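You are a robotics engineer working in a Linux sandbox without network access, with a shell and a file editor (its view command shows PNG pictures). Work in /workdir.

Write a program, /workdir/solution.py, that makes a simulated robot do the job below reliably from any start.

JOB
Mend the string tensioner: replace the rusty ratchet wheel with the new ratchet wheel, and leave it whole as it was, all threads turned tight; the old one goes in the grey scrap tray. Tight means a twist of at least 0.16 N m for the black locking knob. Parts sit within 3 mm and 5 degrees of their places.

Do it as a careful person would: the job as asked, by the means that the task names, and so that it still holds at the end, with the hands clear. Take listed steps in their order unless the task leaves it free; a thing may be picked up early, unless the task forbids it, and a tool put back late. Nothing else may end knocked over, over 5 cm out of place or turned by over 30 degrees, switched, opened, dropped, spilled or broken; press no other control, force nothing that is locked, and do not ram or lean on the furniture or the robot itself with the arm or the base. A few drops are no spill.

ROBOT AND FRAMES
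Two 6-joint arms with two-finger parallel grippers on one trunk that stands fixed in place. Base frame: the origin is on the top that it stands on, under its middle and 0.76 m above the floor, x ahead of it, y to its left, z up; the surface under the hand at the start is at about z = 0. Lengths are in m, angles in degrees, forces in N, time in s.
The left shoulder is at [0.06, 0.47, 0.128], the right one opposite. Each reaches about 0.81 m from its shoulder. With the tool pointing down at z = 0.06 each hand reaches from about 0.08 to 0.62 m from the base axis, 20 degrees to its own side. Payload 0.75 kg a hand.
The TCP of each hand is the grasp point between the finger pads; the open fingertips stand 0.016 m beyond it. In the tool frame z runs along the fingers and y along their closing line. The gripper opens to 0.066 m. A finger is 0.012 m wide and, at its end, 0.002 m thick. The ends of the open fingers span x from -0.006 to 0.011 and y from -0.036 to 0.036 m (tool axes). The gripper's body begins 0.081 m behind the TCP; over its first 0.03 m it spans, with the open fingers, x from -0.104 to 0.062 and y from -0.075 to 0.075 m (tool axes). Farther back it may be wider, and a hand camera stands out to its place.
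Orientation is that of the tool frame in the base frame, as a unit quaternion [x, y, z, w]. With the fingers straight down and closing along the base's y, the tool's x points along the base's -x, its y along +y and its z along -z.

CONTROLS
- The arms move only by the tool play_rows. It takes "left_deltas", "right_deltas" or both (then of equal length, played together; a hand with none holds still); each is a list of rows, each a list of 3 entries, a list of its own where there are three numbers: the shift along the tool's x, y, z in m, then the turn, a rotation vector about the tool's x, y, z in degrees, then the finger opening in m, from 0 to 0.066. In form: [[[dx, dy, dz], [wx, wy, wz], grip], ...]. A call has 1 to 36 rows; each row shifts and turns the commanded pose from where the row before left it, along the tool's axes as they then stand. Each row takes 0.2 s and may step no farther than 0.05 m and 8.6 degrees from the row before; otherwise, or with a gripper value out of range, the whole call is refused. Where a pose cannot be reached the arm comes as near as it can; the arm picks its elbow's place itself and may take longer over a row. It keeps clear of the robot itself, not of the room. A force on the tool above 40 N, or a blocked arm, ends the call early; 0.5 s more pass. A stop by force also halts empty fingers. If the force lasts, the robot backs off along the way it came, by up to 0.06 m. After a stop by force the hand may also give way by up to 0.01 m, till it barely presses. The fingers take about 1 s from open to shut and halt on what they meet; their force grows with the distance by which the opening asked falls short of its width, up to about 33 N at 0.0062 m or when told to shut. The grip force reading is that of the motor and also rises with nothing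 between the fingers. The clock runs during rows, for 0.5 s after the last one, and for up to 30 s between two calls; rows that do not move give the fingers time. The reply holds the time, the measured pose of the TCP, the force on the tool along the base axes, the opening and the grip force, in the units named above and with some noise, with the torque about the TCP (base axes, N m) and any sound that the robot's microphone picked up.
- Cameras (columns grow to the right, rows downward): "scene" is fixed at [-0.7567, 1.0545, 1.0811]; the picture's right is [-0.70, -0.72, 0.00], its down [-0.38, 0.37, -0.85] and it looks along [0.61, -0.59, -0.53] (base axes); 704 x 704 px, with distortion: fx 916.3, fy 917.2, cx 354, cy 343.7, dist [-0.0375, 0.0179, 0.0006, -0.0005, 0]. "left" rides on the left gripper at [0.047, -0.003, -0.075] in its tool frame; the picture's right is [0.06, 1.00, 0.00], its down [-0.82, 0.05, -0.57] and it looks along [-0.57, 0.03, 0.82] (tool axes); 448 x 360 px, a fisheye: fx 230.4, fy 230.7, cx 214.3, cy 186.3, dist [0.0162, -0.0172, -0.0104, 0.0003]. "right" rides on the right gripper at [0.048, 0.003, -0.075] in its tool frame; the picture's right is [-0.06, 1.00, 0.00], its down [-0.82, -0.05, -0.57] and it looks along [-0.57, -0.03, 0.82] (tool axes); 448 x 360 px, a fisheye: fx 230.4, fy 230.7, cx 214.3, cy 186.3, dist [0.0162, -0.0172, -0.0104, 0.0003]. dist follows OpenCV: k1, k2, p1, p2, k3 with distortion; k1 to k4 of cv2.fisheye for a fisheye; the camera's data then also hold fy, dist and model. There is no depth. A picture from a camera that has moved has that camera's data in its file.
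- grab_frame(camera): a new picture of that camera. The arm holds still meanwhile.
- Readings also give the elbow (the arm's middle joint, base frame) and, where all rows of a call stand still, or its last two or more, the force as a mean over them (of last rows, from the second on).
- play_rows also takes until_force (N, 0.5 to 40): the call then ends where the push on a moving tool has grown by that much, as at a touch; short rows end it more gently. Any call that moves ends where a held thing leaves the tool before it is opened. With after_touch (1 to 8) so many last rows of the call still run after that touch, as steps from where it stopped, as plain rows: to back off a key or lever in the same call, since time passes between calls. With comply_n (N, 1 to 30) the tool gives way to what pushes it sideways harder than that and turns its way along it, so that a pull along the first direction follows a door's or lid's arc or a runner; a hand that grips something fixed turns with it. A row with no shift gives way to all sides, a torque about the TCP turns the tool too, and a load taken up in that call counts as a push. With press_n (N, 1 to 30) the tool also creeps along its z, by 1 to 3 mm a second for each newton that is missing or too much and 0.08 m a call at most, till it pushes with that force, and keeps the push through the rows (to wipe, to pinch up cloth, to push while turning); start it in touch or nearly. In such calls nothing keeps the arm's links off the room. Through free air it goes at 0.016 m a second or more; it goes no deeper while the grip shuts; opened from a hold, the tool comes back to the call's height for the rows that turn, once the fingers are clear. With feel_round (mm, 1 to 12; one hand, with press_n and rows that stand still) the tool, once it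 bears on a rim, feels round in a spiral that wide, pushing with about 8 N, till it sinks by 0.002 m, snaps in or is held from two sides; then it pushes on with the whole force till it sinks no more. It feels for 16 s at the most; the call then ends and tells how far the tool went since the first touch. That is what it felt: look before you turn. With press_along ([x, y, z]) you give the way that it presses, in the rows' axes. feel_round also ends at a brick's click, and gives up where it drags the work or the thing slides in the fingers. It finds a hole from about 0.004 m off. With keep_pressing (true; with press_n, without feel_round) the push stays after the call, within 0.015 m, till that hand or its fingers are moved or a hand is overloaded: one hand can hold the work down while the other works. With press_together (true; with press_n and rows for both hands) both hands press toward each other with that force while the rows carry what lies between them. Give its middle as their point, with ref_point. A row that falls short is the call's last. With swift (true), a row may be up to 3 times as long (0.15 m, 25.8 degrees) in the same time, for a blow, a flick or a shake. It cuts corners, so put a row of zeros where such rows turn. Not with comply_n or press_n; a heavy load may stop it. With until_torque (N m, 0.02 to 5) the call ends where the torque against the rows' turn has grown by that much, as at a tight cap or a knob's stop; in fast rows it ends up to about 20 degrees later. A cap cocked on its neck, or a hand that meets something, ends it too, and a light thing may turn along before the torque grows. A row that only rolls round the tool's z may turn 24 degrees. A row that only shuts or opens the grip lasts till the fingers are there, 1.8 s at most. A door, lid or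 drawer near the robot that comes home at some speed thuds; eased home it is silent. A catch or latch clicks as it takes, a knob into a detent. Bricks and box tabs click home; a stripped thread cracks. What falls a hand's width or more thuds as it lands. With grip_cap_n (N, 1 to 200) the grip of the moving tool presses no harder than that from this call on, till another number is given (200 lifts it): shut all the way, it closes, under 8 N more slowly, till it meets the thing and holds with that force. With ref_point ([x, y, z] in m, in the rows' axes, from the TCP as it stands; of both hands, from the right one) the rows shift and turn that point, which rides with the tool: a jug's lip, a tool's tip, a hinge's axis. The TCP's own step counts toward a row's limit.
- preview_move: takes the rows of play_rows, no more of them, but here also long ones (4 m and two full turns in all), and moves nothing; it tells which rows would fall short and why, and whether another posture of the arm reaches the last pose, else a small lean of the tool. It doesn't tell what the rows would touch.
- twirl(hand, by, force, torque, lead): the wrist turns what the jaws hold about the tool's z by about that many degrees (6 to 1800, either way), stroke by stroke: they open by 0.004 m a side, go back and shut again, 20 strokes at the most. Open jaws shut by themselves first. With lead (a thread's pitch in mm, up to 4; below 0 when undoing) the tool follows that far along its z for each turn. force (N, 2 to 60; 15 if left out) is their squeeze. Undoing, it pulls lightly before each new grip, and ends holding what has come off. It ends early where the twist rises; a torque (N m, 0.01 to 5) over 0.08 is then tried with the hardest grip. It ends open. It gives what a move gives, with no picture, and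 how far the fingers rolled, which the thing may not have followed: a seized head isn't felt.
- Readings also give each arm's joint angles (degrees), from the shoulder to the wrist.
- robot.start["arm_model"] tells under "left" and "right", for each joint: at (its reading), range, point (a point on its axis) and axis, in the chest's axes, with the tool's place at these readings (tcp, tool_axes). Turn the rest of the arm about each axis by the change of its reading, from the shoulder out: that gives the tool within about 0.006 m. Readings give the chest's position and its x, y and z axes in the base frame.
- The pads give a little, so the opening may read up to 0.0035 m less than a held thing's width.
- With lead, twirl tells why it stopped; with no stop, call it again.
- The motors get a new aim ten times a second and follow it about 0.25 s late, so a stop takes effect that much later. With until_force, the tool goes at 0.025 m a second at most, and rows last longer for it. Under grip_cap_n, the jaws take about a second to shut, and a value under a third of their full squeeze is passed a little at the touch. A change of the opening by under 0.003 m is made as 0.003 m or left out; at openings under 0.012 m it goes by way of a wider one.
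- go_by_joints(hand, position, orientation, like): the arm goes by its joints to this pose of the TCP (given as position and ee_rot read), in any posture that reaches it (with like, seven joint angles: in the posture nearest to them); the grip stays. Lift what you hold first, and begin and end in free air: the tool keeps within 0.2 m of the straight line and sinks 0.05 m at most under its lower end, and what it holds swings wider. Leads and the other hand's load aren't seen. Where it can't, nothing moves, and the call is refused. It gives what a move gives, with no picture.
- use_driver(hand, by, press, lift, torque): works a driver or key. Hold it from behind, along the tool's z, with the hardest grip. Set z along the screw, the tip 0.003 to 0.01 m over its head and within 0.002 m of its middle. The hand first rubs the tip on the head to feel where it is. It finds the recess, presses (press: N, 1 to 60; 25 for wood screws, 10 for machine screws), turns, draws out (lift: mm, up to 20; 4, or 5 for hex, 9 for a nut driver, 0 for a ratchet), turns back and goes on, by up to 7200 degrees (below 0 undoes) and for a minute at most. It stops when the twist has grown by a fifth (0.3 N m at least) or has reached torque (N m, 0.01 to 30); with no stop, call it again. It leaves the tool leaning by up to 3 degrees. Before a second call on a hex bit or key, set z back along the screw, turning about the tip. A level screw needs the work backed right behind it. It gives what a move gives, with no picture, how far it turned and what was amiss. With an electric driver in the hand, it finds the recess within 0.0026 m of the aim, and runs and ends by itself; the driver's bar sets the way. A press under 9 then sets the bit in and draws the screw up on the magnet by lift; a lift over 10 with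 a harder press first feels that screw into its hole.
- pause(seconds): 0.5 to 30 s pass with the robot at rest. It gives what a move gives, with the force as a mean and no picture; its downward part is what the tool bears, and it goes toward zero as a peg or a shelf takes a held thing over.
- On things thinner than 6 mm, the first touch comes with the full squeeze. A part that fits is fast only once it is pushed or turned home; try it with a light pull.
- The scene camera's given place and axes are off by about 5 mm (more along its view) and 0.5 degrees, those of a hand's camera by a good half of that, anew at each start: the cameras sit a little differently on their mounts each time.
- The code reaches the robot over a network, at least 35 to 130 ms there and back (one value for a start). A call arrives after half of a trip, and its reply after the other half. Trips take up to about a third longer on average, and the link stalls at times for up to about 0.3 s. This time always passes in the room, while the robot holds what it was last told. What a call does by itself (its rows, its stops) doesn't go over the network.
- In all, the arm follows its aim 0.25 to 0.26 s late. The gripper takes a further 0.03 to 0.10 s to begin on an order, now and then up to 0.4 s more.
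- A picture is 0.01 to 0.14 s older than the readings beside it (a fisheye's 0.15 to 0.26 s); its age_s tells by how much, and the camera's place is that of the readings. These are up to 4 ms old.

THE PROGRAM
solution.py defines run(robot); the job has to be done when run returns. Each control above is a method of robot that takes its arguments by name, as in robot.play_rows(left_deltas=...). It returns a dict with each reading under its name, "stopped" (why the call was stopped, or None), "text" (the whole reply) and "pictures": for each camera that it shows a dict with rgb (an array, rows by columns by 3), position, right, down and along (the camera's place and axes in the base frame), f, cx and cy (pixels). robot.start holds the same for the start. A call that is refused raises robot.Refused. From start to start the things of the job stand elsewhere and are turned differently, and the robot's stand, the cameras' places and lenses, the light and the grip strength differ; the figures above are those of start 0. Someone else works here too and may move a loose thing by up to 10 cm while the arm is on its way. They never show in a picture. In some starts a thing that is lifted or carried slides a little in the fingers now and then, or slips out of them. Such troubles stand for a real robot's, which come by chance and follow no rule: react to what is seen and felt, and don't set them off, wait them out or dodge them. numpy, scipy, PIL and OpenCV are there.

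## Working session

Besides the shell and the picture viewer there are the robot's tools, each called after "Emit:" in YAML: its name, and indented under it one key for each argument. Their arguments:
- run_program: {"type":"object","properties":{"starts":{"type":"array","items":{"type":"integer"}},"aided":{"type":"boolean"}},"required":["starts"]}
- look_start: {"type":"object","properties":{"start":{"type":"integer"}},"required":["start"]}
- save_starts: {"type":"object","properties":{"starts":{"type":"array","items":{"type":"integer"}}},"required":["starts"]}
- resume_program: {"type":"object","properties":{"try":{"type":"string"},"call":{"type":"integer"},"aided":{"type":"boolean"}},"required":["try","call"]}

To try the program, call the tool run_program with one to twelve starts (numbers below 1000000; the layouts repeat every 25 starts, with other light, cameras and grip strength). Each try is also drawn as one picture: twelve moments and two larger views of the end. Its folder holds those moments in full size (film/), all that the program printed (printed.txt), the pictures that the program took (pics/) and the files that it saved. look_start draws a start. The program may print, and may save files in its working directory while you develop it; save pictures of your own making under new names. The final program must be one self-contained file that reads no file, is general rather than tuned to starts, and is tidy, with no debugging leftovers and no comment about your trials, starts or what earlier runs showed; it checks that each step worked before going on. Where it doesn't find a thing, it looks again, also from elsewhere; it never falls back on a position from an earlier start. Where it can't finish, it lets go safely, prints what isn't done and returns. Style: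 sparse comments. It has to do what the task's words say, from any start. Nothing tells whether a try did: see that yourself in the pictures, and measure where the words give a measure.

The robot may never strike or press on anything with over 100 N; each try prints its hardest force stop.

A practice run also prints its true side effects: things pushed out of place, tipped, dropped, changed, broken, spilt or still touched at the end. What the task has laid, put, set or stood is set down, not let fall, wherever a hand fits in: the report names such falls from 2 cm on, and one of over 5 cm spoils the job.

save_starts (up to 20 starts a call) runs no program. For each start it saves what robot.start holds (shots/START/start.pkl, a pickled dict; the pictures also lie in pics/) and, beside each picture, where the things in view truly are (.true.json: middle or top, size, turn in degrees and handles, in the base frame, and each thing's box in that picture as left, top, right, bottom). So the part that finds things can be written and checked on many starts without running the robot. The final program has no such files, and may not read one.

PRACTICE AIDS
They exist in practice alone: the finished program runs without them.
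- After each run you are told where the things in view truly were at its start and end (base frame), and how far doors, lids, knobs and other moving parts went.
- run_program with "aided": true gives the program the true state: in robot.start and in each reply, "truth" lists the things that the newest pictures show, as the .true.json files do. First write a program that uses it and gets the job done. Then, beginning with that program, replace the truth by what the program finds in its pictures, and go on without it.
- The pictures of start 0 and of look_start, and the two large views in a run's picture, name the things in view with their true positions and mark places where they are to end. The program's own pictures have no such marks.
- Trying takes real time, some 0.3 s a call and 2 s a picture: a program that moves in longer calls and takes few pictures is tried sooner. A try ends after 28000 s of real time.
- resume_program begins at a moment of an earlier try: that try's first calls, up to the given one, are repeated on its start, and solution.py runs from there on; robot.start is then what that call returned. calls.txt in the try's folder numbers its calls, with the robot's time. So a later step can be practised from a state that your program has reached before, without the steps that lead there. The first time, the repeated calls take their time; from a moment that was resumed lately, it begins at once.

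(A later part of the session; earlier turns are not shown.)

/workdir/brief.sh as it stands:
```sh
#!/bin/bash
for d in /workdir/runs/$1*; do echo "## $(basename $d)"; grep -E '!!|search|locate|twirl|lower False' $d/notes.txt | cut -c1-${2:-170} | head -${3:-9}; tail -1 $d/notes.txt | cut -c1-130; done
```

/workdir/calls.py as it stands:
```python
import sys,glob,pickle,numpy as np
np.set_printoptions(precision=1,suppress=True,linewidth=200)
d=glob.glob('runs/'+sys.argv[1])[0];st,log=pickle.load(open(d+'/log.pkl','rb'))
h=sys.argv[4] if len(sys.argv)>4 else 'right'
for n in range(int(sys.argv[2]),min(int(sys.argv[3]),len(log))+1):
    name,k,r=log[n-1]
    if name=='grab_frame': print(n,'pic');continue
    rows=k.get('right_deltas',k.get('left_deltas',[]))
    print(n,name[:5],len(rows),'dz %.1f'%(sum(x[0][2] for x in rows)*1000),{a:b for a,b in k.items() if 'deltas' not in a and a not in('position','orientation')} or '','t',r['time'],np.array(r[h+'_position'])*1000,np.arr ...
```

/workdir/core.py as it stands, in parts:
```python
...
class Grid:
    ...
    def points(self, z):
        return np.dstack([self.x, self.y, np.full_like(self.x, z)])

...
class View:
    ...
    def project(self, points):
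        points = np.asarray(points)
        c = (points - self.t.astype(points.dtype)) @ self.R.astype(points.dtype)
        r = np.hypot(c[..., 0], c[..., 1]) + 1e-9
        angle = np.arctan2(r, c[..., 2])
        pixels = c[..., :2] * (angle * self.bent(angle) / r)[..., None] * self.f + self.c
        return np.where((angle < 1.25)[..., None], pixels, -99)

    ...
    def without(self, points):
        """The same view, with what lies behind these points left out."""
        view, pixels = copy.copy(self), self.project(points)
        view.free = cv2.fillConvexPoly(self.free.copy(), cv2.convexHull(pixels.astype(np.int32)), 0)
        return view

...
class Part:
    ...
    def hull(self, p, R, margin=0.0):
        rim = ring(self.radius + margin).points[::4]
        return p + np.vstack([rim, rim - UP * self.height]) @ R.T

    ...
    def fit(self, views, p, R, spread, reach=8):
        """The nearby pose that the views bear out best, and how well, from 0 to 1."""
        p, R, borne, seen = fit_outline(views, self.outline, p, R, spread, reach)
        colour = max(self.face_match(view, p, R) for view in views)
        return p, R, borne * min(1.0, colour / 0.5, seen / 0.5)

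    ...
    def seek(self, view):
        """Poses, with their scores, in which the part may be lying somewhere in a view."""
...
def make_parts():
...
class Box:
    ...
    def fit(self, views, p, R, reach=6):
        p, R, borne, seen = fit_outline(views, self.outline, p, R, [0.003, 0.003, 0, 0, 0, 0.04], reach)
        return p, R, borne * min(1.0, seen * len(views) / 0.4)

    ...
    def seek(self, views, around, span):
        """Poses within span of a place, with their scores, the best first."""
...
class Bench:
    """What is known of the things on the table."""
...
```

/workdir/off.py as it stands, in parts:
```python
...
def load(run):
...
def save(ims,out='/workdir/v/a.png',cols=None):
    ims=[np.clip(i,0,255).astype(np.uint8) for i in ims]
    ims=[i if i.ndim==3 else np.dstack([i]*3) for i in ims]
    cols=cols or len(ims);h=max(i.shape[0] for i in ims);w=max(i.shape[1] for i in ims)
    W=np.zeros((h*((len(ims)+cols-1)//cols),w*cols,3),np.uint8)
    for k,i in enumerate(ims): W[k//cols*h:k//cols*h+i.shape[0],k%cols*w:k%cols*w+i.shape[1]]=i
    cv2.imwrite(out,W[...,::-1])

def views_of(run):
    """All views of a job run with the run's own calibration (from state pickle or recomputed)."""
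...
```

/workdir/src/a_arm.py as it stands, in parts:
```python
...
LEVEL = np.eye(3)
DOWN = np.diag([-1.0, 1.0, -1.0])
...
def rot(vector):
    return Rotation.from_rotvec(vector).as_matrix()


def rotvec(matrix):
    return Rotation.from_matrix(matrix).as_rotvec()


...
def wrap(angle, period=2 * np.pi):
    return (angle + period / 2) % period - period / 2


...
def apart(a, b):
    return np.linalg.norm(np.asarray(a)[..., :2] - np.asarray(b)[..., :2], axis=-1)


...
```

Emit:
run_program:
  starts: [17,24,4,5,11,30]
  aided: true

```text
start 17: the program ran to its end; ended at 649 s after 367 calls; force stops 0; side effects: none; picture: runs/018_start17/film.png
truly, at the start (base frame, m): tensioner base middle [0.306, -0.106, 0.061], turned -128.0 degrees; new ratchet wheel middle [0.295, 0.156, 0.014], turned 71.0 degrees; brass drum half middle [0.306, -0.106, 0.052], turned -128.0 degrees; blue drum half middle [0.306, -0.106, 0.066], turned -128.0 degrees; white nylon collar middle [0.306, -0.106, 0.081], turned -128.0 degrees; red hand wheel middle [0.306, -0.106, 0.098], turned -128.0 degrees; black locking knob middle [0.306, -0.106, 0.12], turned -128.0 degrees; rusty ratchet wheel middle [0.306, -0.106, 0.038], turned -128.0 degrees; winder scrap top [0.334, -0.359, 0.004], turned -99.0 degrees; grey scrap tray middle [0.334, -0.359, 0.016], turned -99.0 degrees; string hook middle [0.453, 0.553, 0.006], turned 96.0 degrees; stringing awl middle [0.446, 0.617, 0.006], turned 70.0 degrees; purple racket string middle [0.69, 0.407, 0.001]; spare part board middle [0.265, 0.198, 0.01], turned -63.0 degrees; torn-off packet strip middle [0.665, 0.614, 0.0], its own corners [[0.714, 0.589, 0.0], [0.719, 0.608, 0.0], [0.615, 0.638, 0.0],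 [0.61, 0.62, 0.0]], 100% lying open; tensioner leaflet middle [0.587, -0.086, 0.133], turned -82.0 degrees
truly, at the end (base frame, m): tensioner base middle [0.306, -0.106, 0.061], turned -128.0 degrees; new ratchet wheel middle [0.306, -0.106, 0.038], turned 82.0 degrees; brass drum half middle [0.306, -0.107, 0.052], turned -127.0 degrees; blue drum half middle [0.306, -0.106, 0.066], turned -128.0 degrees; white nylon collar middle [0.306, -0.106, 0.081], turned -128.0 degrees; red hand wheel middle [0.306, -0.106, 0.098], turned -128.0 degrees; black locking knob middle [0.306, -0.106, 0.12], turned 29.0 degrees; rusty ratchet wheel middle [0.335, -0.359, 0.012], turned 171.0 degrees; winder scrap top [0.334, -0.359, 0.004], turned -99.0 degrees; grey scrap tray middle [0.334, -0.359, 0.016], turned -99.0 degrees; spare part board middle [0.265, 0.198, 0.01], turned -63.0 degrees; stringing awl middle [0.446, 0.617, 0.006], turned 70.0 degrees; string hook middle [0.453, 0.553, 0.006], turned 96.0 degrees
done

start 24: the program ran to its end; ended at 1023 s after 587 calls; force stops 0; side effects: none; picture: runs/018_start24/film.png
truly, at the start (base frame, m): tensioner base middle [0.169, -0.111, 0.061], turned -83.0 degrees; new ratchet wheel middle [0.223, 0.224, 0.016], turned -82.0 degrees; brass drum half middle [0.169, -0.111, 0.052], turned -83.0 degrees; blue drum half middle [0.169, -0.111, 0.066], turned -83.0 degrees; white nylon collar middle [0.169, -0.111, 0.081], turned -83.0 degrees; red hand wheel middle [0.169, -0.111, 0.098], turned -83.0 degrees; black locking knob middle [0.169, -0.111, 0.12], turned -83.0 degrees; rusty ratchet wheel middle [0.169, -0.111, 0.038], turned -83.0 degrees; winder scrap top [0.289,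 -0.325, 0.004], turned -80.0 degrees; string hook middle [0.403, 0.603, 0.006], turned 96.0 degrees; grey scrap tray middle [0.289, -0.325, 0.016], turned -80.0 degrees; stringing awl middle [0.396, 0.667, 0.006], turned 70.0 degrees; purple racket string middle [0.64, 0.457, 0.001]; torn-off packet strip middle [0.614, 0.664, 0.0], its own corners [[0.663, 0.64, 0.0], [0.669, 0.658, 0.0], [0.565, 0.688, 0.0], [0.56, 0.67, 0.0]], 100% lying open; spare part board middle [0.223, 0.224, 0.01], turned -82.0 degrees; clipper lever middle [0.508, 0.772, 0.013], turned to -0.0 degrees (shut 0.0, open 16.0)
truly, at the end (base frame, m): tensioner base middle [0.169, -0.111, 0.061], turned -83.0 degrees; new ratchet wheel middle [0.17, -0.111, 0.038], turned -122.0 degrees; brass drum half middle [0.17, -0.111, 0.052], turned -92.0 degrees; blue drum half middle [0.17, -0.111, 0.066], turned -83.0 degrees; white nylon collar middle [0.17, -0.111, 0.081], turned -92.0 degrees; red hand wheel middle [0.17, -0.111, 0.098], turned -82.0 degrees; black locking knob middle [0.169, -0.111, 0.12], turned 57.0 degrees; rusty ratchet wheel middle [0.29, -0.328, 0.012], turned -171.0 degrees; winder scrap top [0.29, -0.33, 0.004], turned -80.0 degrees; grey scrap tray middle [0.29, -0.33, 0.016], turned -80.0 degrees; spare part board middle [0.223, 0.225, 0.01], turned -82.0 degrees; string hook middle [0.403, 0.603, 0.006], turned 96.0 degrees; stringing awl middle [0.396, 0.667, 0.006], turned 70.0 degrees; tensioner leaflet middle [0.511, -0.106, 0.133], turned -88.0 degrees
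truly, parts that move: clipper lever turns from 0 (shut) to 16 (open) degrees: -0 at the start, -0 to -0 on the way, -0 at the end
Trying again: the black locking knob did not go onto the spindle.
Trying again: the black locking knob is held askew.
Trying again: the right arm was stopped.
Trying again: the black locking knob is not where it should be.
done

start 4: the program ran to its end; ended at 425 s after 231 calls; force stops 0; side effects: winder wheel is still touched; picture: runs/018_start4/film.png
truly, at the start (base frame, m): tensioner base middle [0.229, 0.041, 0.061], turned -119.0 degrees; new ratchet wheel middle [0.297, 0.283, 0.015], turned 126.0 degrees; brass drum half middle [0.229, 0.041, 0.052], turned -119.0 degrees; blue drum half middle [0.229, 0.041, 0.066], turned -119.0 degrees; white nylon collar middle [0.229, 0.041, 0.081], turned -119.0 degrees; red hand wheel middle [0.229, 0.041, 0.098], turned -119.0 degrees; black locking knob middle [0.229, 0.041, 0.12], turned -119.0 degrees; rusty ratchet wheel middle [0.229, 0.041, 0.038], turned -119.0 degrees; winder scrap top [0.343, -0.312, 0.004], turned -93.0 degrees; spare part board middle [0.255, 0.25, 0.01], turned -99.0 degrees; tensioner leaflet middle [0.543, -0.074, 0.133], turned -93.0 degrees; grey scrap tray middle [0.343, -0.312, 0.016], turned -93.0 degrees
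truly, at the end (base frame, m): tensioner base middle [0.23, 0.041, 0.061], turned -119.0 degrees; new ratchet wheel middle [0.228, 0.038, 0.227], turned -94.0 degrees; brass drum half middle [0.264, 0.368, 0.007], turned -34.0 degrees; blue drum half middle [0.161, 0.3, 0.007], turned 28.0 degrees; white nylon collar middle [0.102, 0.272, 0.008], turned -68.0 degrees; red hand wheel middle [0.081, 0.18, 0.009], turned -107.0 degrees; black locking knob middle [0.138, 0.226, 0.013], turned -166.0 degrees; rusty ratchet wheel middle [0.344, -0.309, 0.012], turned 177.0 degrees; winder scrap top [0.343, -0.312, 0.004], turned -93.0 degrees; grey scrap tray middle [0.343, -0.312, 0.016], turned -93.0 degrees; spare part board middle [0.255, 0.25, 0.01], turned -99.0 degrees; tensioner leaflet middle [0.543, -0.074, 0.133], turned -93.0 degrees
<run_path>.Trouble: the tensioner base was not found ['run', 'test', 'run', 'persist', 'mount', 'enter', 'check_base', 'locate']

start 5: the program ran to its end; ended at 443 s after 242 calls; force stops 0; side effects: winder wheel is still touched; picture: runs/018_start5/film.png
truly, at the start (base frame, m): tensioner base middle [0.207, -0.035, 0.061], turned -145.0 degrees; new ratchet wheel middle [0.206, 0.23, 0.015], turned -122.0 degrees; brass drum half middle [0.207, -0.035, 0.052], turned -145.0 degrees; blue drum half middle [0.207, -0.035, 0.066], turned -145.0 degrees; white nylon collar middle [0.207, -0.035, 0.081], turned -145.0 degrees; red hand wheel middle [0.207, -0.035, 0.098], turned -145.0 degrees; black locking knob middle [0.207, -0.035, 0.12], turned -145.0 degrees; rusty ratchet wheel middle [0.207, -0.035, 0.038], turned -145.0 degrees; winder scrap top [0.311, -0.327, 0.004], turned -86.0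 degrees; grey scrap tray middle [0.311, -0.327, 0.016], turned -86.0 degrees; string hook middle [0.403, 0.603, 0.006], turned 96.0 degrees; stringing awl middle [0.396, 0.667, 0.006], turned 70.0 degrees; purple racket string middle [0.64, 0.457, 0.001]; spare part board middle [0.261, 0.233, 0.01], turned -112.0 degrees; tensioner leaflet middle [0.525, -0.027, 0.133], turned -95.0 degrees; torn-off packet strip middle [0.614, 0.664, 0.0], its own corners [[0.663, 0.64, 0.0], [0.669, 0.658, 0.0], [0.565, 0.688, 0.0], [0.56, 0.67, 0.0]], 100% lying open
truly, at the end (base frame, m): tensioner base middle [0.207, -0.035, 0.061], turned -145.0 degrees; new ratchet wheel middle [0.195, -0.014, 0.234], turned -42.0 degrees; brass drum half middle [0.032, -0.241, 0.007], turned -119.0 degrees; blue drum half middle [0.212, -0.213, 0.007], turned -98.0 degrees; white nylon collar middle [0.142, -0.263, 0.008], turned -74.0 degrees; red hand wheel middle [0.074, -0.152, 0.009], turned -61.0 degrees; black locking knob middle [0.1, -0.223, 0.013], turned -157.0 degrees; rusty ratchet wheel middle [0.311, -0.326, 0.012], turned -174.0 degrees; winder scrap top [0.311, -0.327, 0.004], turned -86.0 degrees; grey scrap tray middle [0.311, -0.327, 0.016], turned -86.0 degrees; spare part board middle [0.261, 0.233, 0.01], turned -112.0 degrees; tensioner leaflet middle [0.525, -0.027, 0.133], turned -95.0 degrees
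Trying again: the new ratchet wheel is held askew.
<run_path>.Trouble: the tensioner base was not found ['run', 'test', 'run', 'persist', 'mount', 'enter', 'check_base', 'locate']

start 11: the program ran to its end; ended at 844 s after 443 calls; force stops 0; side effects: none; picture: runs/018_start11/film.png
truly, at the start (base frame, m): tensioner base middle [0.246, -0.001, 0.061], turned -100.0 degrees; new ratchet wheel middle [0.245, 0.28, 0.014], turned -2.0 degrees; brass drum half middle [0.246, -0.001, 0.052], turned -100.0 degrees; blue drum half middle [0.246, -0.001, 0.066], turned -100.0 degrees; white nylon collar middle [0.246, -0.001, 0.081], turned -100.0 degrees; red hand wheel middle [0.246, -0.001, 0.098], turned -100.0 degrees; black locking knob middle [0.246, -0.001, 0.12], turned -100.0 degrees; rusty ratchet wheel middle [0.246, -0.001, 0.038], turned -100.0 degrees; winder scrap top [0.24, -0.3, 0.004], turned -77.0 degrees; grey scrap tray middle [0.24, -0.3, 0.016], turned -77.0 degrees; tensioner leaflet middle [0.475, -0.072, 0.133], turned -95.0 degrees; string hook middle [0.353, 0.603, 0.006], turned 96.0 degrees; stringing awl middle [0.346, 0.667, 0.006], turned 70.0 degrees; purple racket string middle [0.59, 0.457, 0.001]; torn-off packet strip middle [0.565, 0.664, 0.0], its own corners [[0.614, 0.639, 0.0], [0.619, 0.658, 0.0], [0.515, 0.688, 0.0], [0.51, 0.67, 0.0]], 100% lying open; clipper lever middle [0.458, 0.772, 0.013], turned to -0.0 degrees (shut 0.0, open 16.0)
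truly, at the end (base frame, m): tensioner base middle [0.247, -0.001, 0.061], turned -100.0 degrees; new ratchet wheel middle [0.247, -0.001, 0.038], turned -114.0 degrees; brass drum half middle [0.246, -0.001, 0.052], turned -100.0 degrees; blue drum half middle [0.247, -0.001, 0.066], turned -109.0 degrees; white nylon collar middle [0.246, -0.001, 0.081], turned -101.0 degrees; red hand wheel middle [0.246, -0.002, 0.098], turned -101.0 degrees; black locking knob middle [0.247, -0.001, 0.12], turned 19.0 degrees; rusty ratchet wheel middle [0.242, -0.297, 0.012], turned -167.0 degrees; winder scrap top [0.24, -0.3, 0.004], turned -77.0 degrees; grey scrap tray middle [0.24, -0.3, 0.016], turned -77.0 degrees; spare part board middle [0.207, 0.228, 0.01], turned -73.0 degrees; string hook middle [0.353, 0.603, 0.006], turned 96.0 degrees; stringing awl middle [0.346, 0.667, 0.006], turned 70.0 degrees; tensioner leaflet middle [0.475, -0.072, 0.133], turned -95.0 degrees; purple racket string middle [0.59, 0.457, 0.001]
truly, parts that move: clipper lever turns from 0 (shut) to 16 (open) degrees: -0 at the start, -0 to -0 on the way, -0 at the end
done

start 30: the program ran to its end; ended at 715 s after 387 calls; force stops 0; side effects: none; picture: runs/018_start30/film.png
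truly, at the start (base frame, m): tensioner base middle [0.207, -0.035, 0.061], turned -145.0 degrees; new ratchet wheel middle [0.206, 0.229, 0.015], turned -122.0 degrees; brass drum half middle [0.207, -0.035, 0.052], turned -145.0 degrees; blue drum half middle [0.207, -0.035, 0.066], turned -145.0 degrees; white nylon collar middle [0.207, -0.035, 0.081], turned -145.0 degrees; red hand wheel middle [0.207, -0.035, 0.098], turned -145.0 degrees; black locking knob middle [0.207, -0.035, 0.12], turned -145.0 degrees; rusty ratchet wheel middle [0.207, -0.035, 0.038], turned -145.0 degrees; winder scrap top [0.311, -0.327, 0.004], turned -86.0 degrees; grey scrap tray middle [0.311, -0.327, 0.016], turned -86.0 degrees; string hook middle [0.403, 0.603, 0.006], turned 96.0 degrees; stringing awl middle [0.396, 0.667, 0.006], turned 70.0 degrees; spare part board middle [0.261, 0.233, 0.01], turned -112.0 degrees; tensioner leaflet middle [0.524, -0.028, 0.133], turned -95.0 degrees
truly, at the end (base frame, m): tensioner base middle [0.207, -0.035, 0.061], turned -145.0 degrees; new ratchet wheel middle [0.207, -0.036, 0.038], turned 126.0 degrees; brass drum half middle [0.207, -0.035, 0.052], turned -144.0 degrees; blue drum half middle [0.208, -0.036, 0.066], turned -145.0 degrees; white nylon collar middle [0.208, -0.036, 0.081], turned -143.0 degrees; red hand wheel middle [0.208, -0.036, 0.098], turned -145.0 degrees; black locking knob middle [0.207, -0.035, 0.12], turned 6.0 degrees; rusty ratchet wheel middle [0.312, -0.326, 0.012], turned -175.0 degrees; winder scrap top [0.311, -0.327, 0.004], turned -86.0 degrees; grey scrap tray middle [0.311, -0.327, 0.016], turned -86.0 degrees; spare part board middle [0.261, 0.233, 0.01], turned -112.0 degrees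; string hook middle [0.403, 0.603, 0.006], turned 96.0 degrees
done
```

```bash
cd /workdir && ./brief.sh 018 170 12; grep -n -B8 -A3 '!!' runs/018_start5/notes.txt | cut -c1-170 | head -30
```

```text
## 018_start11
244   441 locate tensioner base [240.3 2.1 19.0] T[246.0 -1.0 61.0] t0
277   503 locate tensioner base [240.1 2.2 19.0] T[246.0 -1.0 61.0] t0
296   539 locate tensioner base [240.1 2.1 19.0] T[246.0 -1.0 61.0] t0
329   604 locate tensioner base [240.1 2.2 19.0] T[246.0 -1.0 61.0] t0
360   658 locate tensioner base [240.1 2.2 19.0] T[246.0 -1.0 61.0] t0
393   726 locate tensioner base [240.2 2.1 19.0] T[246.0 -1.0 61.0] t0
430   827 twirl the twist at the wrist rose to the torque asked for ingers rolled: 7.0 strokes: 2 stopped: the twist at the wrist rose to the torque asked for
440   841 persist ===== 13 rusty ratchet wheel T[242.0 -297.0 12.0] t0
## 018_start17
354   632 twirl the twist at the wrist rose to the torque asked for ingers rolled: 7.0 strokes: 2 stopped: the twist at the wrist rose to the torque asked for
364   645 persist ===== 13 rusty ratchet wheel T[335.0 -359.0 12.0] t0
## 018_start24
243   427 locate tensioner base [169.0 -109.3 19.0] T[169.0 -111.0 61.0] t0
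276   489 locate tensioner base [169.2 -109.3 19.0] T[169.0 -111.0 61.0] t0
364   637 locate tensioner base [169.2 -109.5 19.0] T[169.0 -111.0 61.0] t0
441   760 !! enter the black locking knob did not go onto the spindle q 0.77
485   826 !! enter the black locking knob is held askew q 0.76
!! REFUSED go_by_joints it found no way there; nothing moved
!! REFUSED go_by_joints it found no way there; nothing moved
498   845 !! move the right arm was stopped q 0.75
503   851 !! refit the black locking knob is not where it should be q 0.33
519   882 search black locking knob [39.9 -172.9 24.4] T[40.0 -175.0 13.0] t0
572  1006 twirl the twist at the wrist rose to the torque asked for ingers rolled: 11.0 strokes: 2 stopped: the twist at the wrist rose to the torque asked for
582  1019 persist ===== 13 rusty ratchet wheel T[290.0 -328.0 12.0] t0
## 018_start30
255   447 locate tensioner base [221.4 -45.0 19.0] T[207.0 -35.0 61.0] t0
286   508 locate tensioner base [221.5 -44.8 19.0] T[207.0 -35.0 61.0] t0
339   606 locate tensioner base [221.2 -45.1 19.0] T[207.0 -35.0 61.0] t0
374   697 twirl the twist at the wrist rose to the torque asked for ingers rolled: 0.0 strokes: 2 stopped: the twist at the wrist rose to the torque asked for
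384   711 persist ===== 13 rusty ratchet wheel T[312.0 -326.0 12.0] t0
## 018_start4
230   424 !! locate the tensioner base was not found q 0.57
230   424 !! locate the tensioner base was not found q 0.57
## 018_start5
202   367 !! enter the new ratchet wheel is held askew q 0.58
241   442 !! locate the tensioner base was not found q 0.54
241   442 !! locate the tensioner base was not found q 0.54
56-185   341 lower True off [0.8 1.4 2.8] F [0. 0. 7.]
57-188   344 refit rusty rat [315.2 -337.4 20.1] tilt [0.0 0.0] moved 0.8 q 0.67 T[311.0 -326.0 12.0] t0
58-188   344 persist ===== 6 rusty ratchet wheel T[311.0 -326.0 12.0] t0
59-193   352 refit new ratch [225.6 222.7 23.1] tilt [-10.3 5.7] moved 2.0 q 0.53 T[206.0 230.0 15.0] t17
60-195   356 lower True off [1.0 -1.9 1.0] F [-0. -2.  4.]
61-196   356 refit new ratch [225.4 222.6 22.4] tilt [-14.9 5.4] moved 0.8 q 0.52 T[206.0 230.0 15.0] t17
62-196   356 reach_round left [2.5 0.6 1.7] pitch 8
63-202   367 in_hand new ratch [217.5 -42.8 165.1] held [1.7 0.3 0.9] tilt [11.3 -0.2] w 51.1 F [  1. -11.   3.] q 0.58 T[205.0 -35.0 157.0] t2
64:202   367 !! enter the new ratchet wheel is held askew q 0.58
65-205   376 in_hand new ratch [362.6 12.1 54.7] held [2.2 0.6 -0.3] tilt [10.8 -0.1] w 51.1 F [0. 1. 1.] q 0.64 T[348.0 25.0 46.0] t2
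66-207   380 lower True off [-0.6 -1.5 2.6] F [-1.  3.  4.]
67-210   383 refit new ratch [361.9 10.3 16.7] tilt [0.0 0.0] moved 0.5 q 0.52 T[347.0 23.0 8.0] t0
68-210   383 recover ok
69-213   385 refit new ratch [361.8 10.2 13.7] tilt [0.0 0.0] moved 2.9 q 0.57 T[347.0 23.0 8.0] t0
70-215   389 lower True off [0.5 -1.0 0.8] F [ 1. -1.  3.]
71-216   389 refit new ratch [360.8 10.0 16.4] tilt [0.0 0.0] moved 2.8 q 0.56 T[347.0 23.0 8.0] t0
72-216   389 reach_round left [1.7 1.4 -2.0] pitch 0
73-222   402 in_hand new ratch [219.5 -41.5 155.0] held [1.0 0.6 -1.9] tilt [-0.6 -0.1] w 51.1 F [ 2. -9. -1.] q 0.54 T[207.0 -34.0 146.0] t1
74:241   442 !! locate the tensioner base was not found q 0.54
```

```bash
cd /workdir && awk '$1>=375 && $1<=520' runs/018_start24/notes.txt | cut -c1-165 | grep -v "^[0-9 ]* send" | head -60
```

```text
375   656 refit red hand  [169.4 -108.7 107.0] tilt [0.0 0.0] moved 1.5 q 0.74 T[170.0 -111.0 98.0] t0
375   656 persist ===== 11 red hand wheel T[170.0 -111.0 98.0] t0
378   660 refit black loc [119.3 -253.2 25.3] tilt [0.0 0.0] moved 0.2 q 0.82 T[119.0 -255.0 13.0] t0
380   664 lower True off [0.4 1.1 0.4] F [-0.  2.  5.]
381   664 refit black loc [119.3 -253.5 25.5] tilt [0.0 0.0] moved 0.4 q 0.69 T[119.0 -255.0 13.0] t0
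381   664 reach_round right [1.5 1.1 0.4] pitch -0
387   678 in_hand black loc [168.6 -107.8 167.8] held [0.7 0.6 -0.9] tilt [0.1 0.0] w 32.7 F [-4. -8. -4.] q 0.69 T[169.0 -111.0 155.0] t0
391   688 aim off [1.5 -0.9 -0.6]
395   691 in_hand black loc [170.7 -107.6 146.5] held [0.2 0.3 -1.1] tilt [-1.9 0.1] w 32.7 F [-0. -0.  7.] q 0.71 T[171.0 -111.0 133.0] t0
397   693 in_hand black loc [170.4 -108.6 162.2] held [0.0 0.5 -1.1] tilt [-2.4 0.1] w 32.7 F [-0.  0. -6.] q 0.73 T[171.0 -112.0 149.0] t1
399   698 aim off [0.2 0.2 0.1]
403   703 in_hand black loc [169.1 -107.8 144.5] held [-0.2 0.4 -1.2] tilt [-2.8 0.2] w 32.7 F [0. 1. 3.] q 0.79 T[170.0 -111.0 131.0] t3
405   704 in_hand black loc [169.7 -106.7 160.8] held [-0.4 0.5 -1.0] tilt [-2.7 0.1] w 32.7 F [-1.  0. -6.] q 0.74 T[170.0 -110.0 148.0] t3
409   714 aim off [-0.6 -0.2 0.6]
413   718 in_hand black loc [171.9 -107.6 146.4] held [-0.5 0.4 -1.1] tilt [-3.2 0.2] w 32.7 F [-0. -0.  6.] q 0.77 T[173.0 -111.0 133.0] t4
415   720 in_hand black loc [172.0 -108.5 161.7] held [-0.6 0.6 -0.8] tilt [-2.2 0.2] w 32.7 F [-0.  0. -6.] q 0.73 T[173.0 -111.0 149.0] t4
416   723 aim off [-0.0 0.5 -1.4]
420   727 in_hand black loc [167.8 -107.5 146.7] held [-0.4 0.4 -1.2] tilt [-1.9 0.2] w 32.7 F [ 0. -0.  6.] q 0.77 T[168.0 -111.0 134.0] t5
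422   728 in_hand black loc [167.8 -107.7 162.2] held [-0.5 0.7 -0.7] tilt [-0.3 0.2] w 32.7 F [ 1.  0. -6.] q 0.69 T[168.0 -111.0 150.0] t5
426   739 aim off [-1.2 1.0 0.2]
430   742 in_hand black loc [169.4 -105.1 145.3] held [-0.2 0.4 -1.4] tilt [-0.5 0.2] w 32.7 F [ 0. -1.  3.] q 0.72 T[170.0 -109.0 132.0] t7
432   744 in_hand black loc [169.8 -105.8 160.4] held [-0.2 0.8 -0.6] tilt [2.2 0.2] w 32.7 F [-0. -0. -6.] q 0.72 T[170.0 -109.0 148.0] t7
436   754 aim off [-0.2 -0.4 0.4]
440   758 in_hand black loc [168.0 -109.3 145.6] held [-0.6 0.3 -1.6] tilt [-7.0 0.2] w 32.7 F [-0.  2.  3.] q 0.77 T[169.0 -112.0 132.0] t1
441   760 !! enter the black locking knob did not go onto the spindle q 0.77
444   764 in_hand black loc [72.5 -206.6 64.8] held [0.0 0.6 -1.6] tilt [-4.4 0.2] w 32.7 F [1. 1. 4.] q 0.72 T[71.0 -208.0 51.0] t7
448   771 lower True off [0.1 0.5 2.6] F [ 0. -0.  6.]
451   775 refit black loc [70.3 -205.2 25.6] tilt [0.0 0.0] moved 2.5 q 0.76 T[70.0 -207.0 13.0] t0
451   775 recover ok
454   778 refit black loc [69.8 -204.9 25.5] tilt [0.0 0.0] moved 0.7 q 0.82 T[70.0 -207.0 13.0] t0
456   782 lower True off [-0.4 1.7 0.9] F [1. 2. 4.]
457   782 refit black loc [70.0 -204.8 24.8] tilt [0.0 0.0] moved 0.7 q 0.76 T[70.0 -207.0 13.0] t0
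459   787 lower True off [0.3 -0.4 0.8] F [-0.  1.  4.]
460   787 refit black loc [70.2 -204.9 25.4] tilt [0.0 0.0] moved 0.6 q 0.75 T[70.0 -207.0 13.0] t0
460   787 reach_round right [-1.5 -0.0 -0.4] pitch -0
466   797 in_hand black loc [170.0 -105.1 167.7] held [0.5 0.5 -1.9] tilt [6.8 -0.0] w 32.7 F [-2. -6. -4.] q 0.73 T[170.0 -110.0 154.0] t0
469   805 aim off [0.3 0.2 0.2]
473   809 in_hand black loc [168.9 -109.2 147.1] held [-0.4 0.4 -2.2] tilt [6.1 0.1] w 32.7 F [-0. -0.  6.] q 0.76 T[169.0 -113.0 133.0] t1
475   810 in_hand black loc [168.6 -110.0 161.0] held [-0.5 0.6 -1.9] tilt [6.4 0.1] w 32.7 F [ 1. -0. -6.] q 0.76 T[169.0 -114.0 148.0] t1
479   820 aim off [-1.5 1.0 -0.5]
483   824 in_hand black loc [168.3 -107.3 146.1] held [-0.1 0.7 -1.2] tilt [16.6 0.1] w 32.4 F [ 0. -0.  6.] q 0.77 T[168.0 -112.0 134.0] t4
485   826 in_hand black loc [167.0 -109.5 159.6] held [-3.0 0.4 2.6] tilt [21.1 0.1] w 32.4 F [-1.  0. -6.] q 0.76 T[168.0 -112.0 152.0] t4
485   826 !! enter the black locking knob is held askew q 0.76
488   833 in_hand black loc [43.2 -168.7 70.0] held [0.4 0.8 -0.8] tilt [22.0 0.1] w 32.4 F [0. 2. 3.] q 0.75 T[43.0 -171.0 58.0] t11
496   842 lower True off [-0.7 0.8 11.9] F [ 0. -0.  2.]
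498   845 !! move the right arm was stopped q 0.75
500   848 recover ok
503   851 !! refit the black locking knob is not where it should be q 0.33
519   882 confirm black loc [40.0 -172.4 23.3] True q 0.69 T[40.0 -175.0 13.0] t0
519   882 search black locking knob [39.9 -172.9 24.4] T[40.0 -175.0 13.0] t0
519   882 recover ok
```

```bash
cd /workdir && cat > an34.py <<'E'
from off import *
import sys
ims=[]
for run in ('018_start11','018_start5','018_start4','018_start24'):
    arms,V,st,log=views_of(run)
    S=pickle.load(open(sorted(glob.glob(f'runs/{run}/state_*.pkl'))[0],'rb'))
    B=Bench();B.base.p,B.base.R=S['things'][7];sp=S['spindle']
    out=[]
    for v in V[18:]:
        if apart(v.tool_p,sp)<0.02 and v.tool_p[2]>0.1 and v.width<0.06:
            r=v.width/2;pt=v.tool_p+v.tool_R@np.array([0.003,0,0.003])
            part=B.parts[1];part.radius=r
            w=v.without(part.hull(pt,LEVEL,0.002))
            p,R,q=B.base.fit([w],B.base.p,B.base.R)
            p2,R2,q2=B.base.seek([w],B.base.p,0.12)[0]
            out.append('%d %.2f (%.0f %.0f %.0f) %.2f'%(v.n,q,*((p2-B.base.p)[:2]*1000),np.degrees(wrap(rotvec(R2@B.base.R.T)[2],np.pi)),q2))
            if apart(p2,B.base.p)>0.006 and q2>q and len(ims)<6 and len(out)%4==1:
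                im=(v.rgb*(0.5+0.5*w.free[...,None])).astype(np.uint8).copy()
                for pp,RR,c in((p,R,(0,255,0)),(p2,R2,(255,0,255))):
                    for u in v.project(pp+B.base.edge.points@RR.T): cv2.circle(im,tuple(int(x) for x in u),1,c,-1)
                ims.append(im)
    print(run,' | '.join(out[:14]))
save(ims,cols=3)
E
python3 an34.py
```

```text
018_start11 208 0.78 (11 63 0) 0.78 | 212 0.72 (71 40 5) 0.88 | 235 0.87 (61 -72 4) 0.96 | 238 0.83 (0 -0 0) 0.83 | 241 0.85 (0 0 -0) 0.85 | 244 0.75 (-42 6 1) 0.83 | 250 0.82 (61 -52 4) 0.97 | 268 0.72 (61 -62 4) 0.96 | 271 0.83 (0 -0 0) 0.83 | 274 0.85 (0 0 -0) 0.85 | 277 0.75 (-42 6 1) 0.81 | 285 0.85 (61 -66 4) 0.95 | 287 0.80 (63 -52 4) 0.95 | 290 0.83 (-0 -0 0) 0.83
018_start5 202 0.66 (0 -1 0) 0.66 | 222 0.63 (49 32 1) 0.66 | 225 0.69 (-0 -0 -0) 0.69 | 228 0.75 (1 -1 0) 0.75 | 231 0.58 (0 1 0) 0.58
018_start4 211 0.70 (6 11 -0) 0.72 | 214 0.63 (-2 -1 -1) 0.62 | 217 0.77 (-0 -1 0) 0.77 | 220 0.75 (-1 -0 -0) 0.75 | 224 0.59 (-3 1 -2) 0.54 | 227 0.82 (-0 -2 0) 0.82 | 230 0.66 (-1 -1 -0) 0.66
018_start24 234 0.71 (-110 46 40) 0.77 | 237 0.86 (0 0 0) 0.86 | 240 0.90 (-1 4 0) 0.90 | 243 0.69 (-47 -6 -0) 0.81 | 248 0.73 (-116 -32 40) 0.77 | 267 0.76 (-111 45 40) 0.77 | 270 0.84 (0 -0 0) 0.83 | 273 0.89 (-0 5 -0) 0.88 | 276 0.69 (-33 -4 -0) 0.72 | 282 0.75 (7 -53 -0) 0.74 | 304 0.76 (-0 2 0) 0.76 | 307 0.75 (-117 -32 40) 0.78 | 326 0.77 (0 2 0) 0.76 | 331 0.76 (4 -28 -0) 0.75
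```

View /workdir/v/a.png

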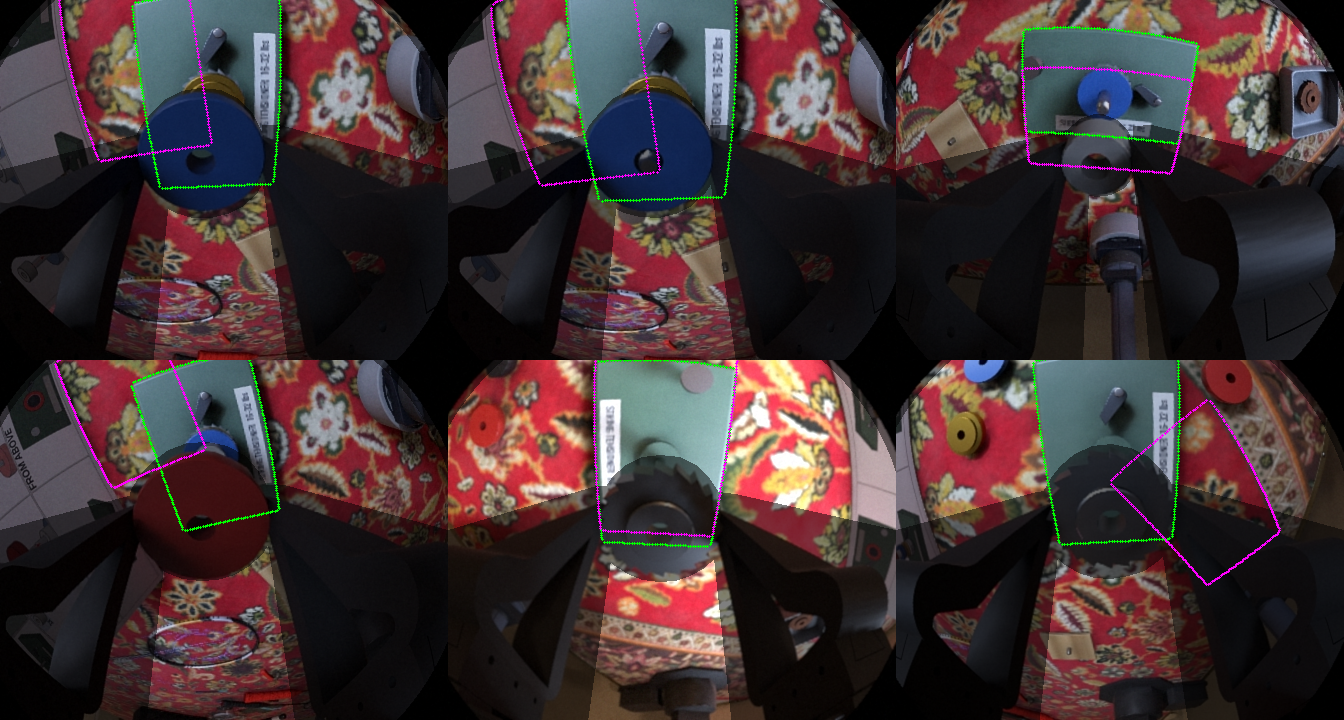

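```bash
cd /workdir && cat > an35.py <<'E'
from off import *
arms,V,st,log=views_of('018_start24')
knob=make_parts()[-1];ims=[]
for v in V:
    if v.n in (387,395,403,413,430,440,444,466,473,483,485,488):
        T=v.truth['black locking knob'];c=np.array(T['centre'])+v.off
        res=[]
        for t in (-0.2,0,0.2):
            p,R,q=knob.fit([v],v.tool_p+v.tool_R@knob.grip,v.tool_R@rot([0,t,0])@DOWN,[0.003,0.001,0.002,0.01,0.1,0])
            res.append('%.1f q%.2f'%(np.degrees((v.tool_R.T@R)[0,2]),q))
        print(v.n,'tool tilt',np.degrees(v.tool_R[2,:2]),'q6 %.0f'%np.degrees(v.q[5]),'T tilt',T['tilt'],res)
        if v.n in (387,403,440,466,473,483):
            im=np.clip((v.rgb/255)**0.5*255,0,255).astype(np.uint8)[120:340,110:330];im=cv2.resize(im,None,fx=2,fy=2,interpolation=cv2.INTER_CUBIC)
            for u in v.project(p+knob.outline.points@R.T): cv2.circle(im,tuple(int(x) for x in (u-[110,120])*2+0.5),1,(0,255,0),-1)
            ims.append(im)
save(ims,cols=3)
E
python3 an35.py; python3 calls.py 018_start24 488 500
```

```text
387 tool tilt [-0.19  0.19] q6 -162 T tilt 0 ['6.0 q0.69', '-0.2 q0.70', '-6.0 q0.70']
395 tool tilt [ 0.25 -0.01] q6 -163 T tilt 0 ['8.6 q0.69', '-2.0 q0.71', '-7.4 q0.72']
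403 tool tilt [-0.39  0.16] q6 -163 T tilt 3 ['5.5 q0.72', '-1.1 q0.76', '-6.0 q0.76']
413 tool tilt [0.03 0.2 ] q6 -163 T tilt 4 ['5.8 q0.73', '-0.9 q0.76', '-5.9 q0.76']
430 tool tilt [-0.6   0.03] q6 -163 T tilt 7 ['9.1 q0.71', '-0.3 q0.72', '-5.8 q0.71']
440 tool tilt [0.19 0.07] q6 -163 T tilt 1 ['8.2 q0.68', '-2.2 q0.72', '-7.4 q0.73']
444 tool tilt [-7.14  0.18] q6 -84 T tilt 7 ['5.3 q0.71', '-0.9 q0.70', '-5.8 q0.70']
466 tool tilt [ 0.07 -0.03] q6 -163 T tilt 0 ['7.6 q0.72', '1.4 q0.69', '-3.4 q0.67']
473 tool tilt [6.63 0.26] q6 -161 T tilt 1 ['7.3 q0.75', '1.1 q0.75', '-13.5 q0.13']
483 tool tilt [6.3  0.26] q6 -160 T tilt 4 ['13.0 q0.74', '2.6 q0.66', '-12.1 q0.17']
485 tool tilt [6.26 0.32] q6 -161 T tilt 4 ['10.1 q0.68', '3.8 q0.68', '-11.7 q0.15']
488 tool tilt [20.97  0.25] q6 -9 T tilt 11 ['9.3 q0.74', '4.6 q0.72', '-10.5 q0.24']
488 pic
489 play_ 4 dz 6.8  t 834.7 [  44.1 -166.9   66.1] [-0.3  1.   3. ] w 32.4 
490 play_ 10 dz 34.6 {'until_force': 8} t 836.5 [  44.1 -165.1   40.9] [0.1 1.4 3.3] w 32.4 
491 go_by 0 dz 0.0 {'hand': 'right', 'like': [96.1, 14.9, 0.0, 111.1, -5.0, 75.5, -8.2]} t 837.3 [  44.1 -165.4   40.4] [0.2 0.4 3.3] w 32.4 
492 play_ 4 dz 0.0  t 838.7 [  44.  -165.7   40.3] [ 0.1 -0.5  2.9] w 32.4 
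493 play_ 5 dz 12.5 {'until_force': 11} t 839.5 [  44.  -165.8   40.1] [ 0.  -0.2  2.7] w 32.4 
494 go_by 0 dz 0.0 {'hand': 'right', 'like': [96.2, 15.0, 0.0, 111.2, -5.0, 75.5, -8.1]} t 840.3 [  44.1 -166.2   39.6] [-0.1  0.   3.1] w 32.4 
495 play_ 4 dz 0.0  t 841.7 [  44.1 -166.5   39.4] [ 0.1 -0.3  2.5] w 32.4 
496 play_ 5 dz 11.5 {'until_force': 13} t 842.5 [  44.1 -166.6   39.3] [ 0.1 -0.4  1.8] w 32.4 
497 play_ 3 dz 0.0  t 844.1 [  44.2 -166.7   38.8] [ 0.9 -3.8  1. ] w 65.9 
498 play_ 5 dz -50.9  t 844.9 [  43.2 -166.1   41.7] [ 1.3 -4.1 -3.1] w 65.9 
499 play_ 3 dz 0.0  t 846.2 [  43.  -165.7   42.1] [ 0.8 -3.4 -4. ] w 65.9 
500 play_ 6 dz -50.0  t 848.0 [  43.2 -161.6   89.9] [-1.3 -0.8 -5.5] w 65.9 
```

View /workdir/v/a.png

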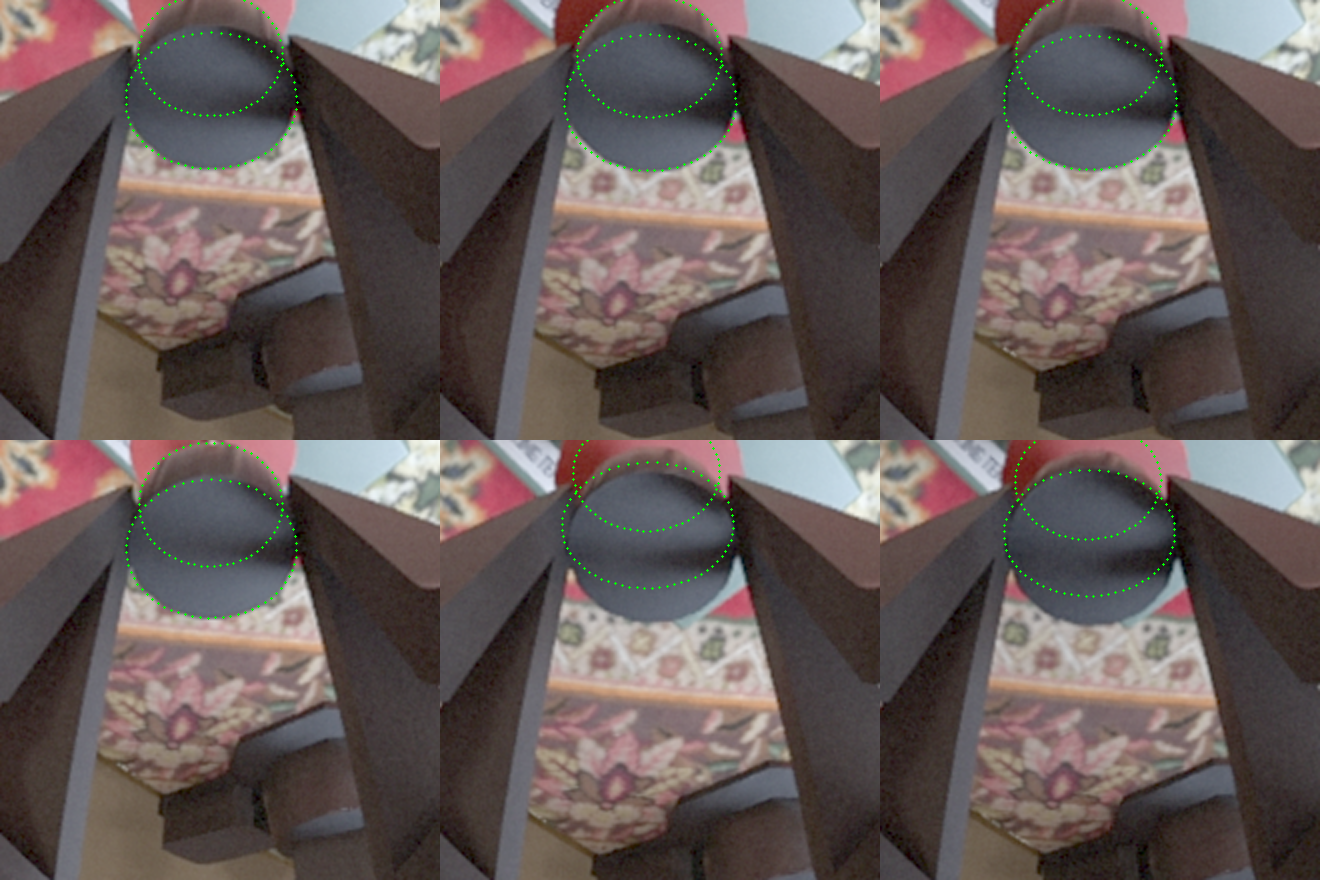

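```bash
cd /workdir && python3 calls.py 018_start24 391 403 | cut -c1-170;  python3 calls.py 018_start24 426 440 | cut -c1-170 | grep until; awk '$1>=520 && $1<=545' runs/018_start24/notes.txt | cut -c1-150; for s in 17 11 30; do grep -E "in_hand black|aim" runs/018_start$s/notes.txt | tail -3 | cut -c1-150; done; python3 - <<'E'
import pickle
st,log=pickle.load(open('runs/018_start24/log.pkl','rb'))
for n in (392,400,490,498): print(n,log[n-1][2]['stopped'],[l for l in log[n-1][2]['text'].splitlines() if 'reach' in l])
E
```

```text
391 play_ 9 dz -0.5  t 687.7 [ 172.1 -112.2  152.3] [-0.1  0.5  3.1] w 32.7 
392 play_ 8 dz 11.5 {'until_force': 8} t 689.2 [ 172.3 -111.6  149.1] [-0.8  0.3  0.2] w 32.7 stopped in row 5 (right hand): the force on the tool changed
393 go_by 0 dz 0.0 {'hand': 'right', 'like': [72.8, 4.7, 0.0, 99.5, -0.4, 75.6, -163.0]} t 690.0 [ 172.2 -111.8  149.1] [-0.7  0.3  4.9] w 32.7 
394 play_ 4 dz 0.0  t 691.4 [ 172.2 -111.8  149.1] [-0.3 -0.4  7.2] w 32.7 
395 pic
396 play_ 5 dz -33.5  t 693.1 [ 172.1 -112.6  164.6] [-0.6  0.  -6.4] w 32.7 
397 pic
398 play_ 9 dz 29.7  t 696.1 [ 172.4 -110.8  151. ] [-0.6 -1.2  3.2] w 32.7 
399 play_ 9 dz -1.6  t 698.5 [ 171.3 -110.6  152.8] [-0.7  0.8  2.1] w 32.7 
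400 play_ 9 dz 12.0 {'until_force': 8} t 700.4 [ 171.3 -111.6  147.7] [-1.6 -3.9 -4.2] w 32.7 stopped in row 6 (right hand): the force on the tool changed
401 go_by 0 dz 0.0 {'hand': 'right', 'like': [72.9, 5.1, 0.0, 99.2, -0.4, 76.0, -162.8]} t 701.2 [ 171.2 -111.5  147.6] [0.1 0.5 3.8] w 32.7 
402 play_ 4 dz 0.0  t 702.6 [ 171.2 -111.5  147.2] [-0.1  1.3  2.7] w 32.7 
403 pic
427 play_ 9 dz 12.1 {'until_force': 8} t 740.3 [ 171.3 -108.3  148.6] [-1.6 -3.4 -2.1] w 32.7 stopped in row 6 (right hand): the force on the tool changed
437 play_ 9 dz 12.0 {'until_force': 8} t 756.1 [ 170.6 -112.7  148.1] [-0.9 -1.  -4.8] w 32.7 stopped in row 6 (right hand): the force on the tool changed
522   886 refit black loc [40.0 -173.0 24.6] tilt [0.0 0.0] moved 0.3 q 0.76 T[40.0 -175.0 13.0] t0
524   890 lower True off [0.5 1.2 -0.3] F [-1.  2.  4.]
525   890 refit black loc [40.0 -172.3 24.1] tilt [0.0 0.0] moved 0.9 q 0.62 T[40.0 -175.0 13.0] t0
525   890 reach_round right [0.2 1.9 0.3] pitch 1
531   902 in_hand black loc [168.4 -106.7 169.1] held [0.3 0.6 -2.3] tilt [-2.6 0.1] w 33.2 F [-3. -7. -2.] q 0.76 T[169.0 -110.0 156.0] t1
532   905 aim off [-0.4 -0.0 -1.0]
534   907 send in row 5 (he force on the tool changed [168.2 -110.0 144.2] F [-0.  0.  2.]
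536   908 in_hand black loc [168.5 -107.8 143.9] held [0.3 0.3 -2.6] tilt [-2.8 0.2] w 33.2 F [0. 1. 2.] q 0.73 T[170.0 -111.0 131.0] t3
538   910 in_hand black loc [169.3 -107.7 159.5] held [0.4 0.6 -2.2] tilt [-0.6 0.1] w 33.2 F [-0.  0. -6.] q 0.79 T[170.0 -111.0 147.0] t3
539   913 aim off [0.2 0.4 0.2]
541   916 send in row 9 (he force on the tool changed [168.1 -109.6 140.6] F [-0. -0.  6.]
543   918 in_hand black loc [168.8 -107.5 140.8] held [0.2 0.3 -2.5] tilt [-2.4 0.2] w 33.2 F [-0. -0.  7.] q 0.74 T[169.0 -111.0 128.0] t0
544   922 roll [168.6 -109.5 139.5] F [-2. -2.  4.] Tz 0.08 q6 167
319   543 in_hand black loc [311.3 -122.6 168.0] held [0.6 -0.6 -0.5] tilt [0.3 -0.1] w 32.6 F [-5. -6. -3.] q 0.80 T[305.0 -108.0 155.0] t0
320   546 aim off [-0.4 0.0 0.2]
324   550 in_hand black loc [311.9 -120.5 140.7] held [0.4 -0.7 -0.5] tilt [-1.0 -0.0] w 32.6 F [-0. -1.  7.] q 0.77 T[306.0 -106.0 128.0] t0
383   701 in_hand black loc [239.3 3.1 167.9] held [-1.8 0.2 -2.0] tilt [1.1 0.1] w 32.5 F [ -5. -14.  -5.] q 0.80 T[245.0 -1.0 155.0] t1
395   732 aim off [-0.3 0.0 1.0]
399   738 in_hand black loc [240.4 3.7 141.5] held [-2.0 -0.2 -2.8] tilt [-0.5 0.1] w 32.1 F [-0. -1.  7.] q 0.81 T[246.0 -1.0 128.0] t0
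329   581 in_hand black loc [220.9 -45.2 168.1] held [0.4 -0.2 -0.5] tilt [-0.1 -0.1] w 32.8 F [ -4. -12.  -5.] q 0.79 T[207.0 -37.0 155.0] t0
341   612 aim off [0.3 0.0 -0.0]
345   616 in_hand black loc [221.3 -44.1 141.2] held [0.0 -0.3 -0.8] tilt [-2.3 -0.0] w 32.8 F [-1. -1.  7.] q 0.81 T[207.0 -35.0 128.0] t0
392 stopped in row 5 (right hand): the force on the tool changed by as much as was asked; the commanded pose now lies on the row's line, as far along as the tool got []
400 stopped in row 6 (right hand): the force on the tool changed by as much as was asked; the commanded pose now lies on the row's line, as far along as the tool got []
490 None ["right hand out of reach, approached as far as the arm can: row 6 (row 6: the arm would meet the robot's body; short by 0.003 m and 0.0 degrees)"]
498 None ["right hand out of reach, approached as far as the arm can: row 1 (row 1: the arm would meet the robot's body; short by 0.013 m and 1.0 degrees)"]
```

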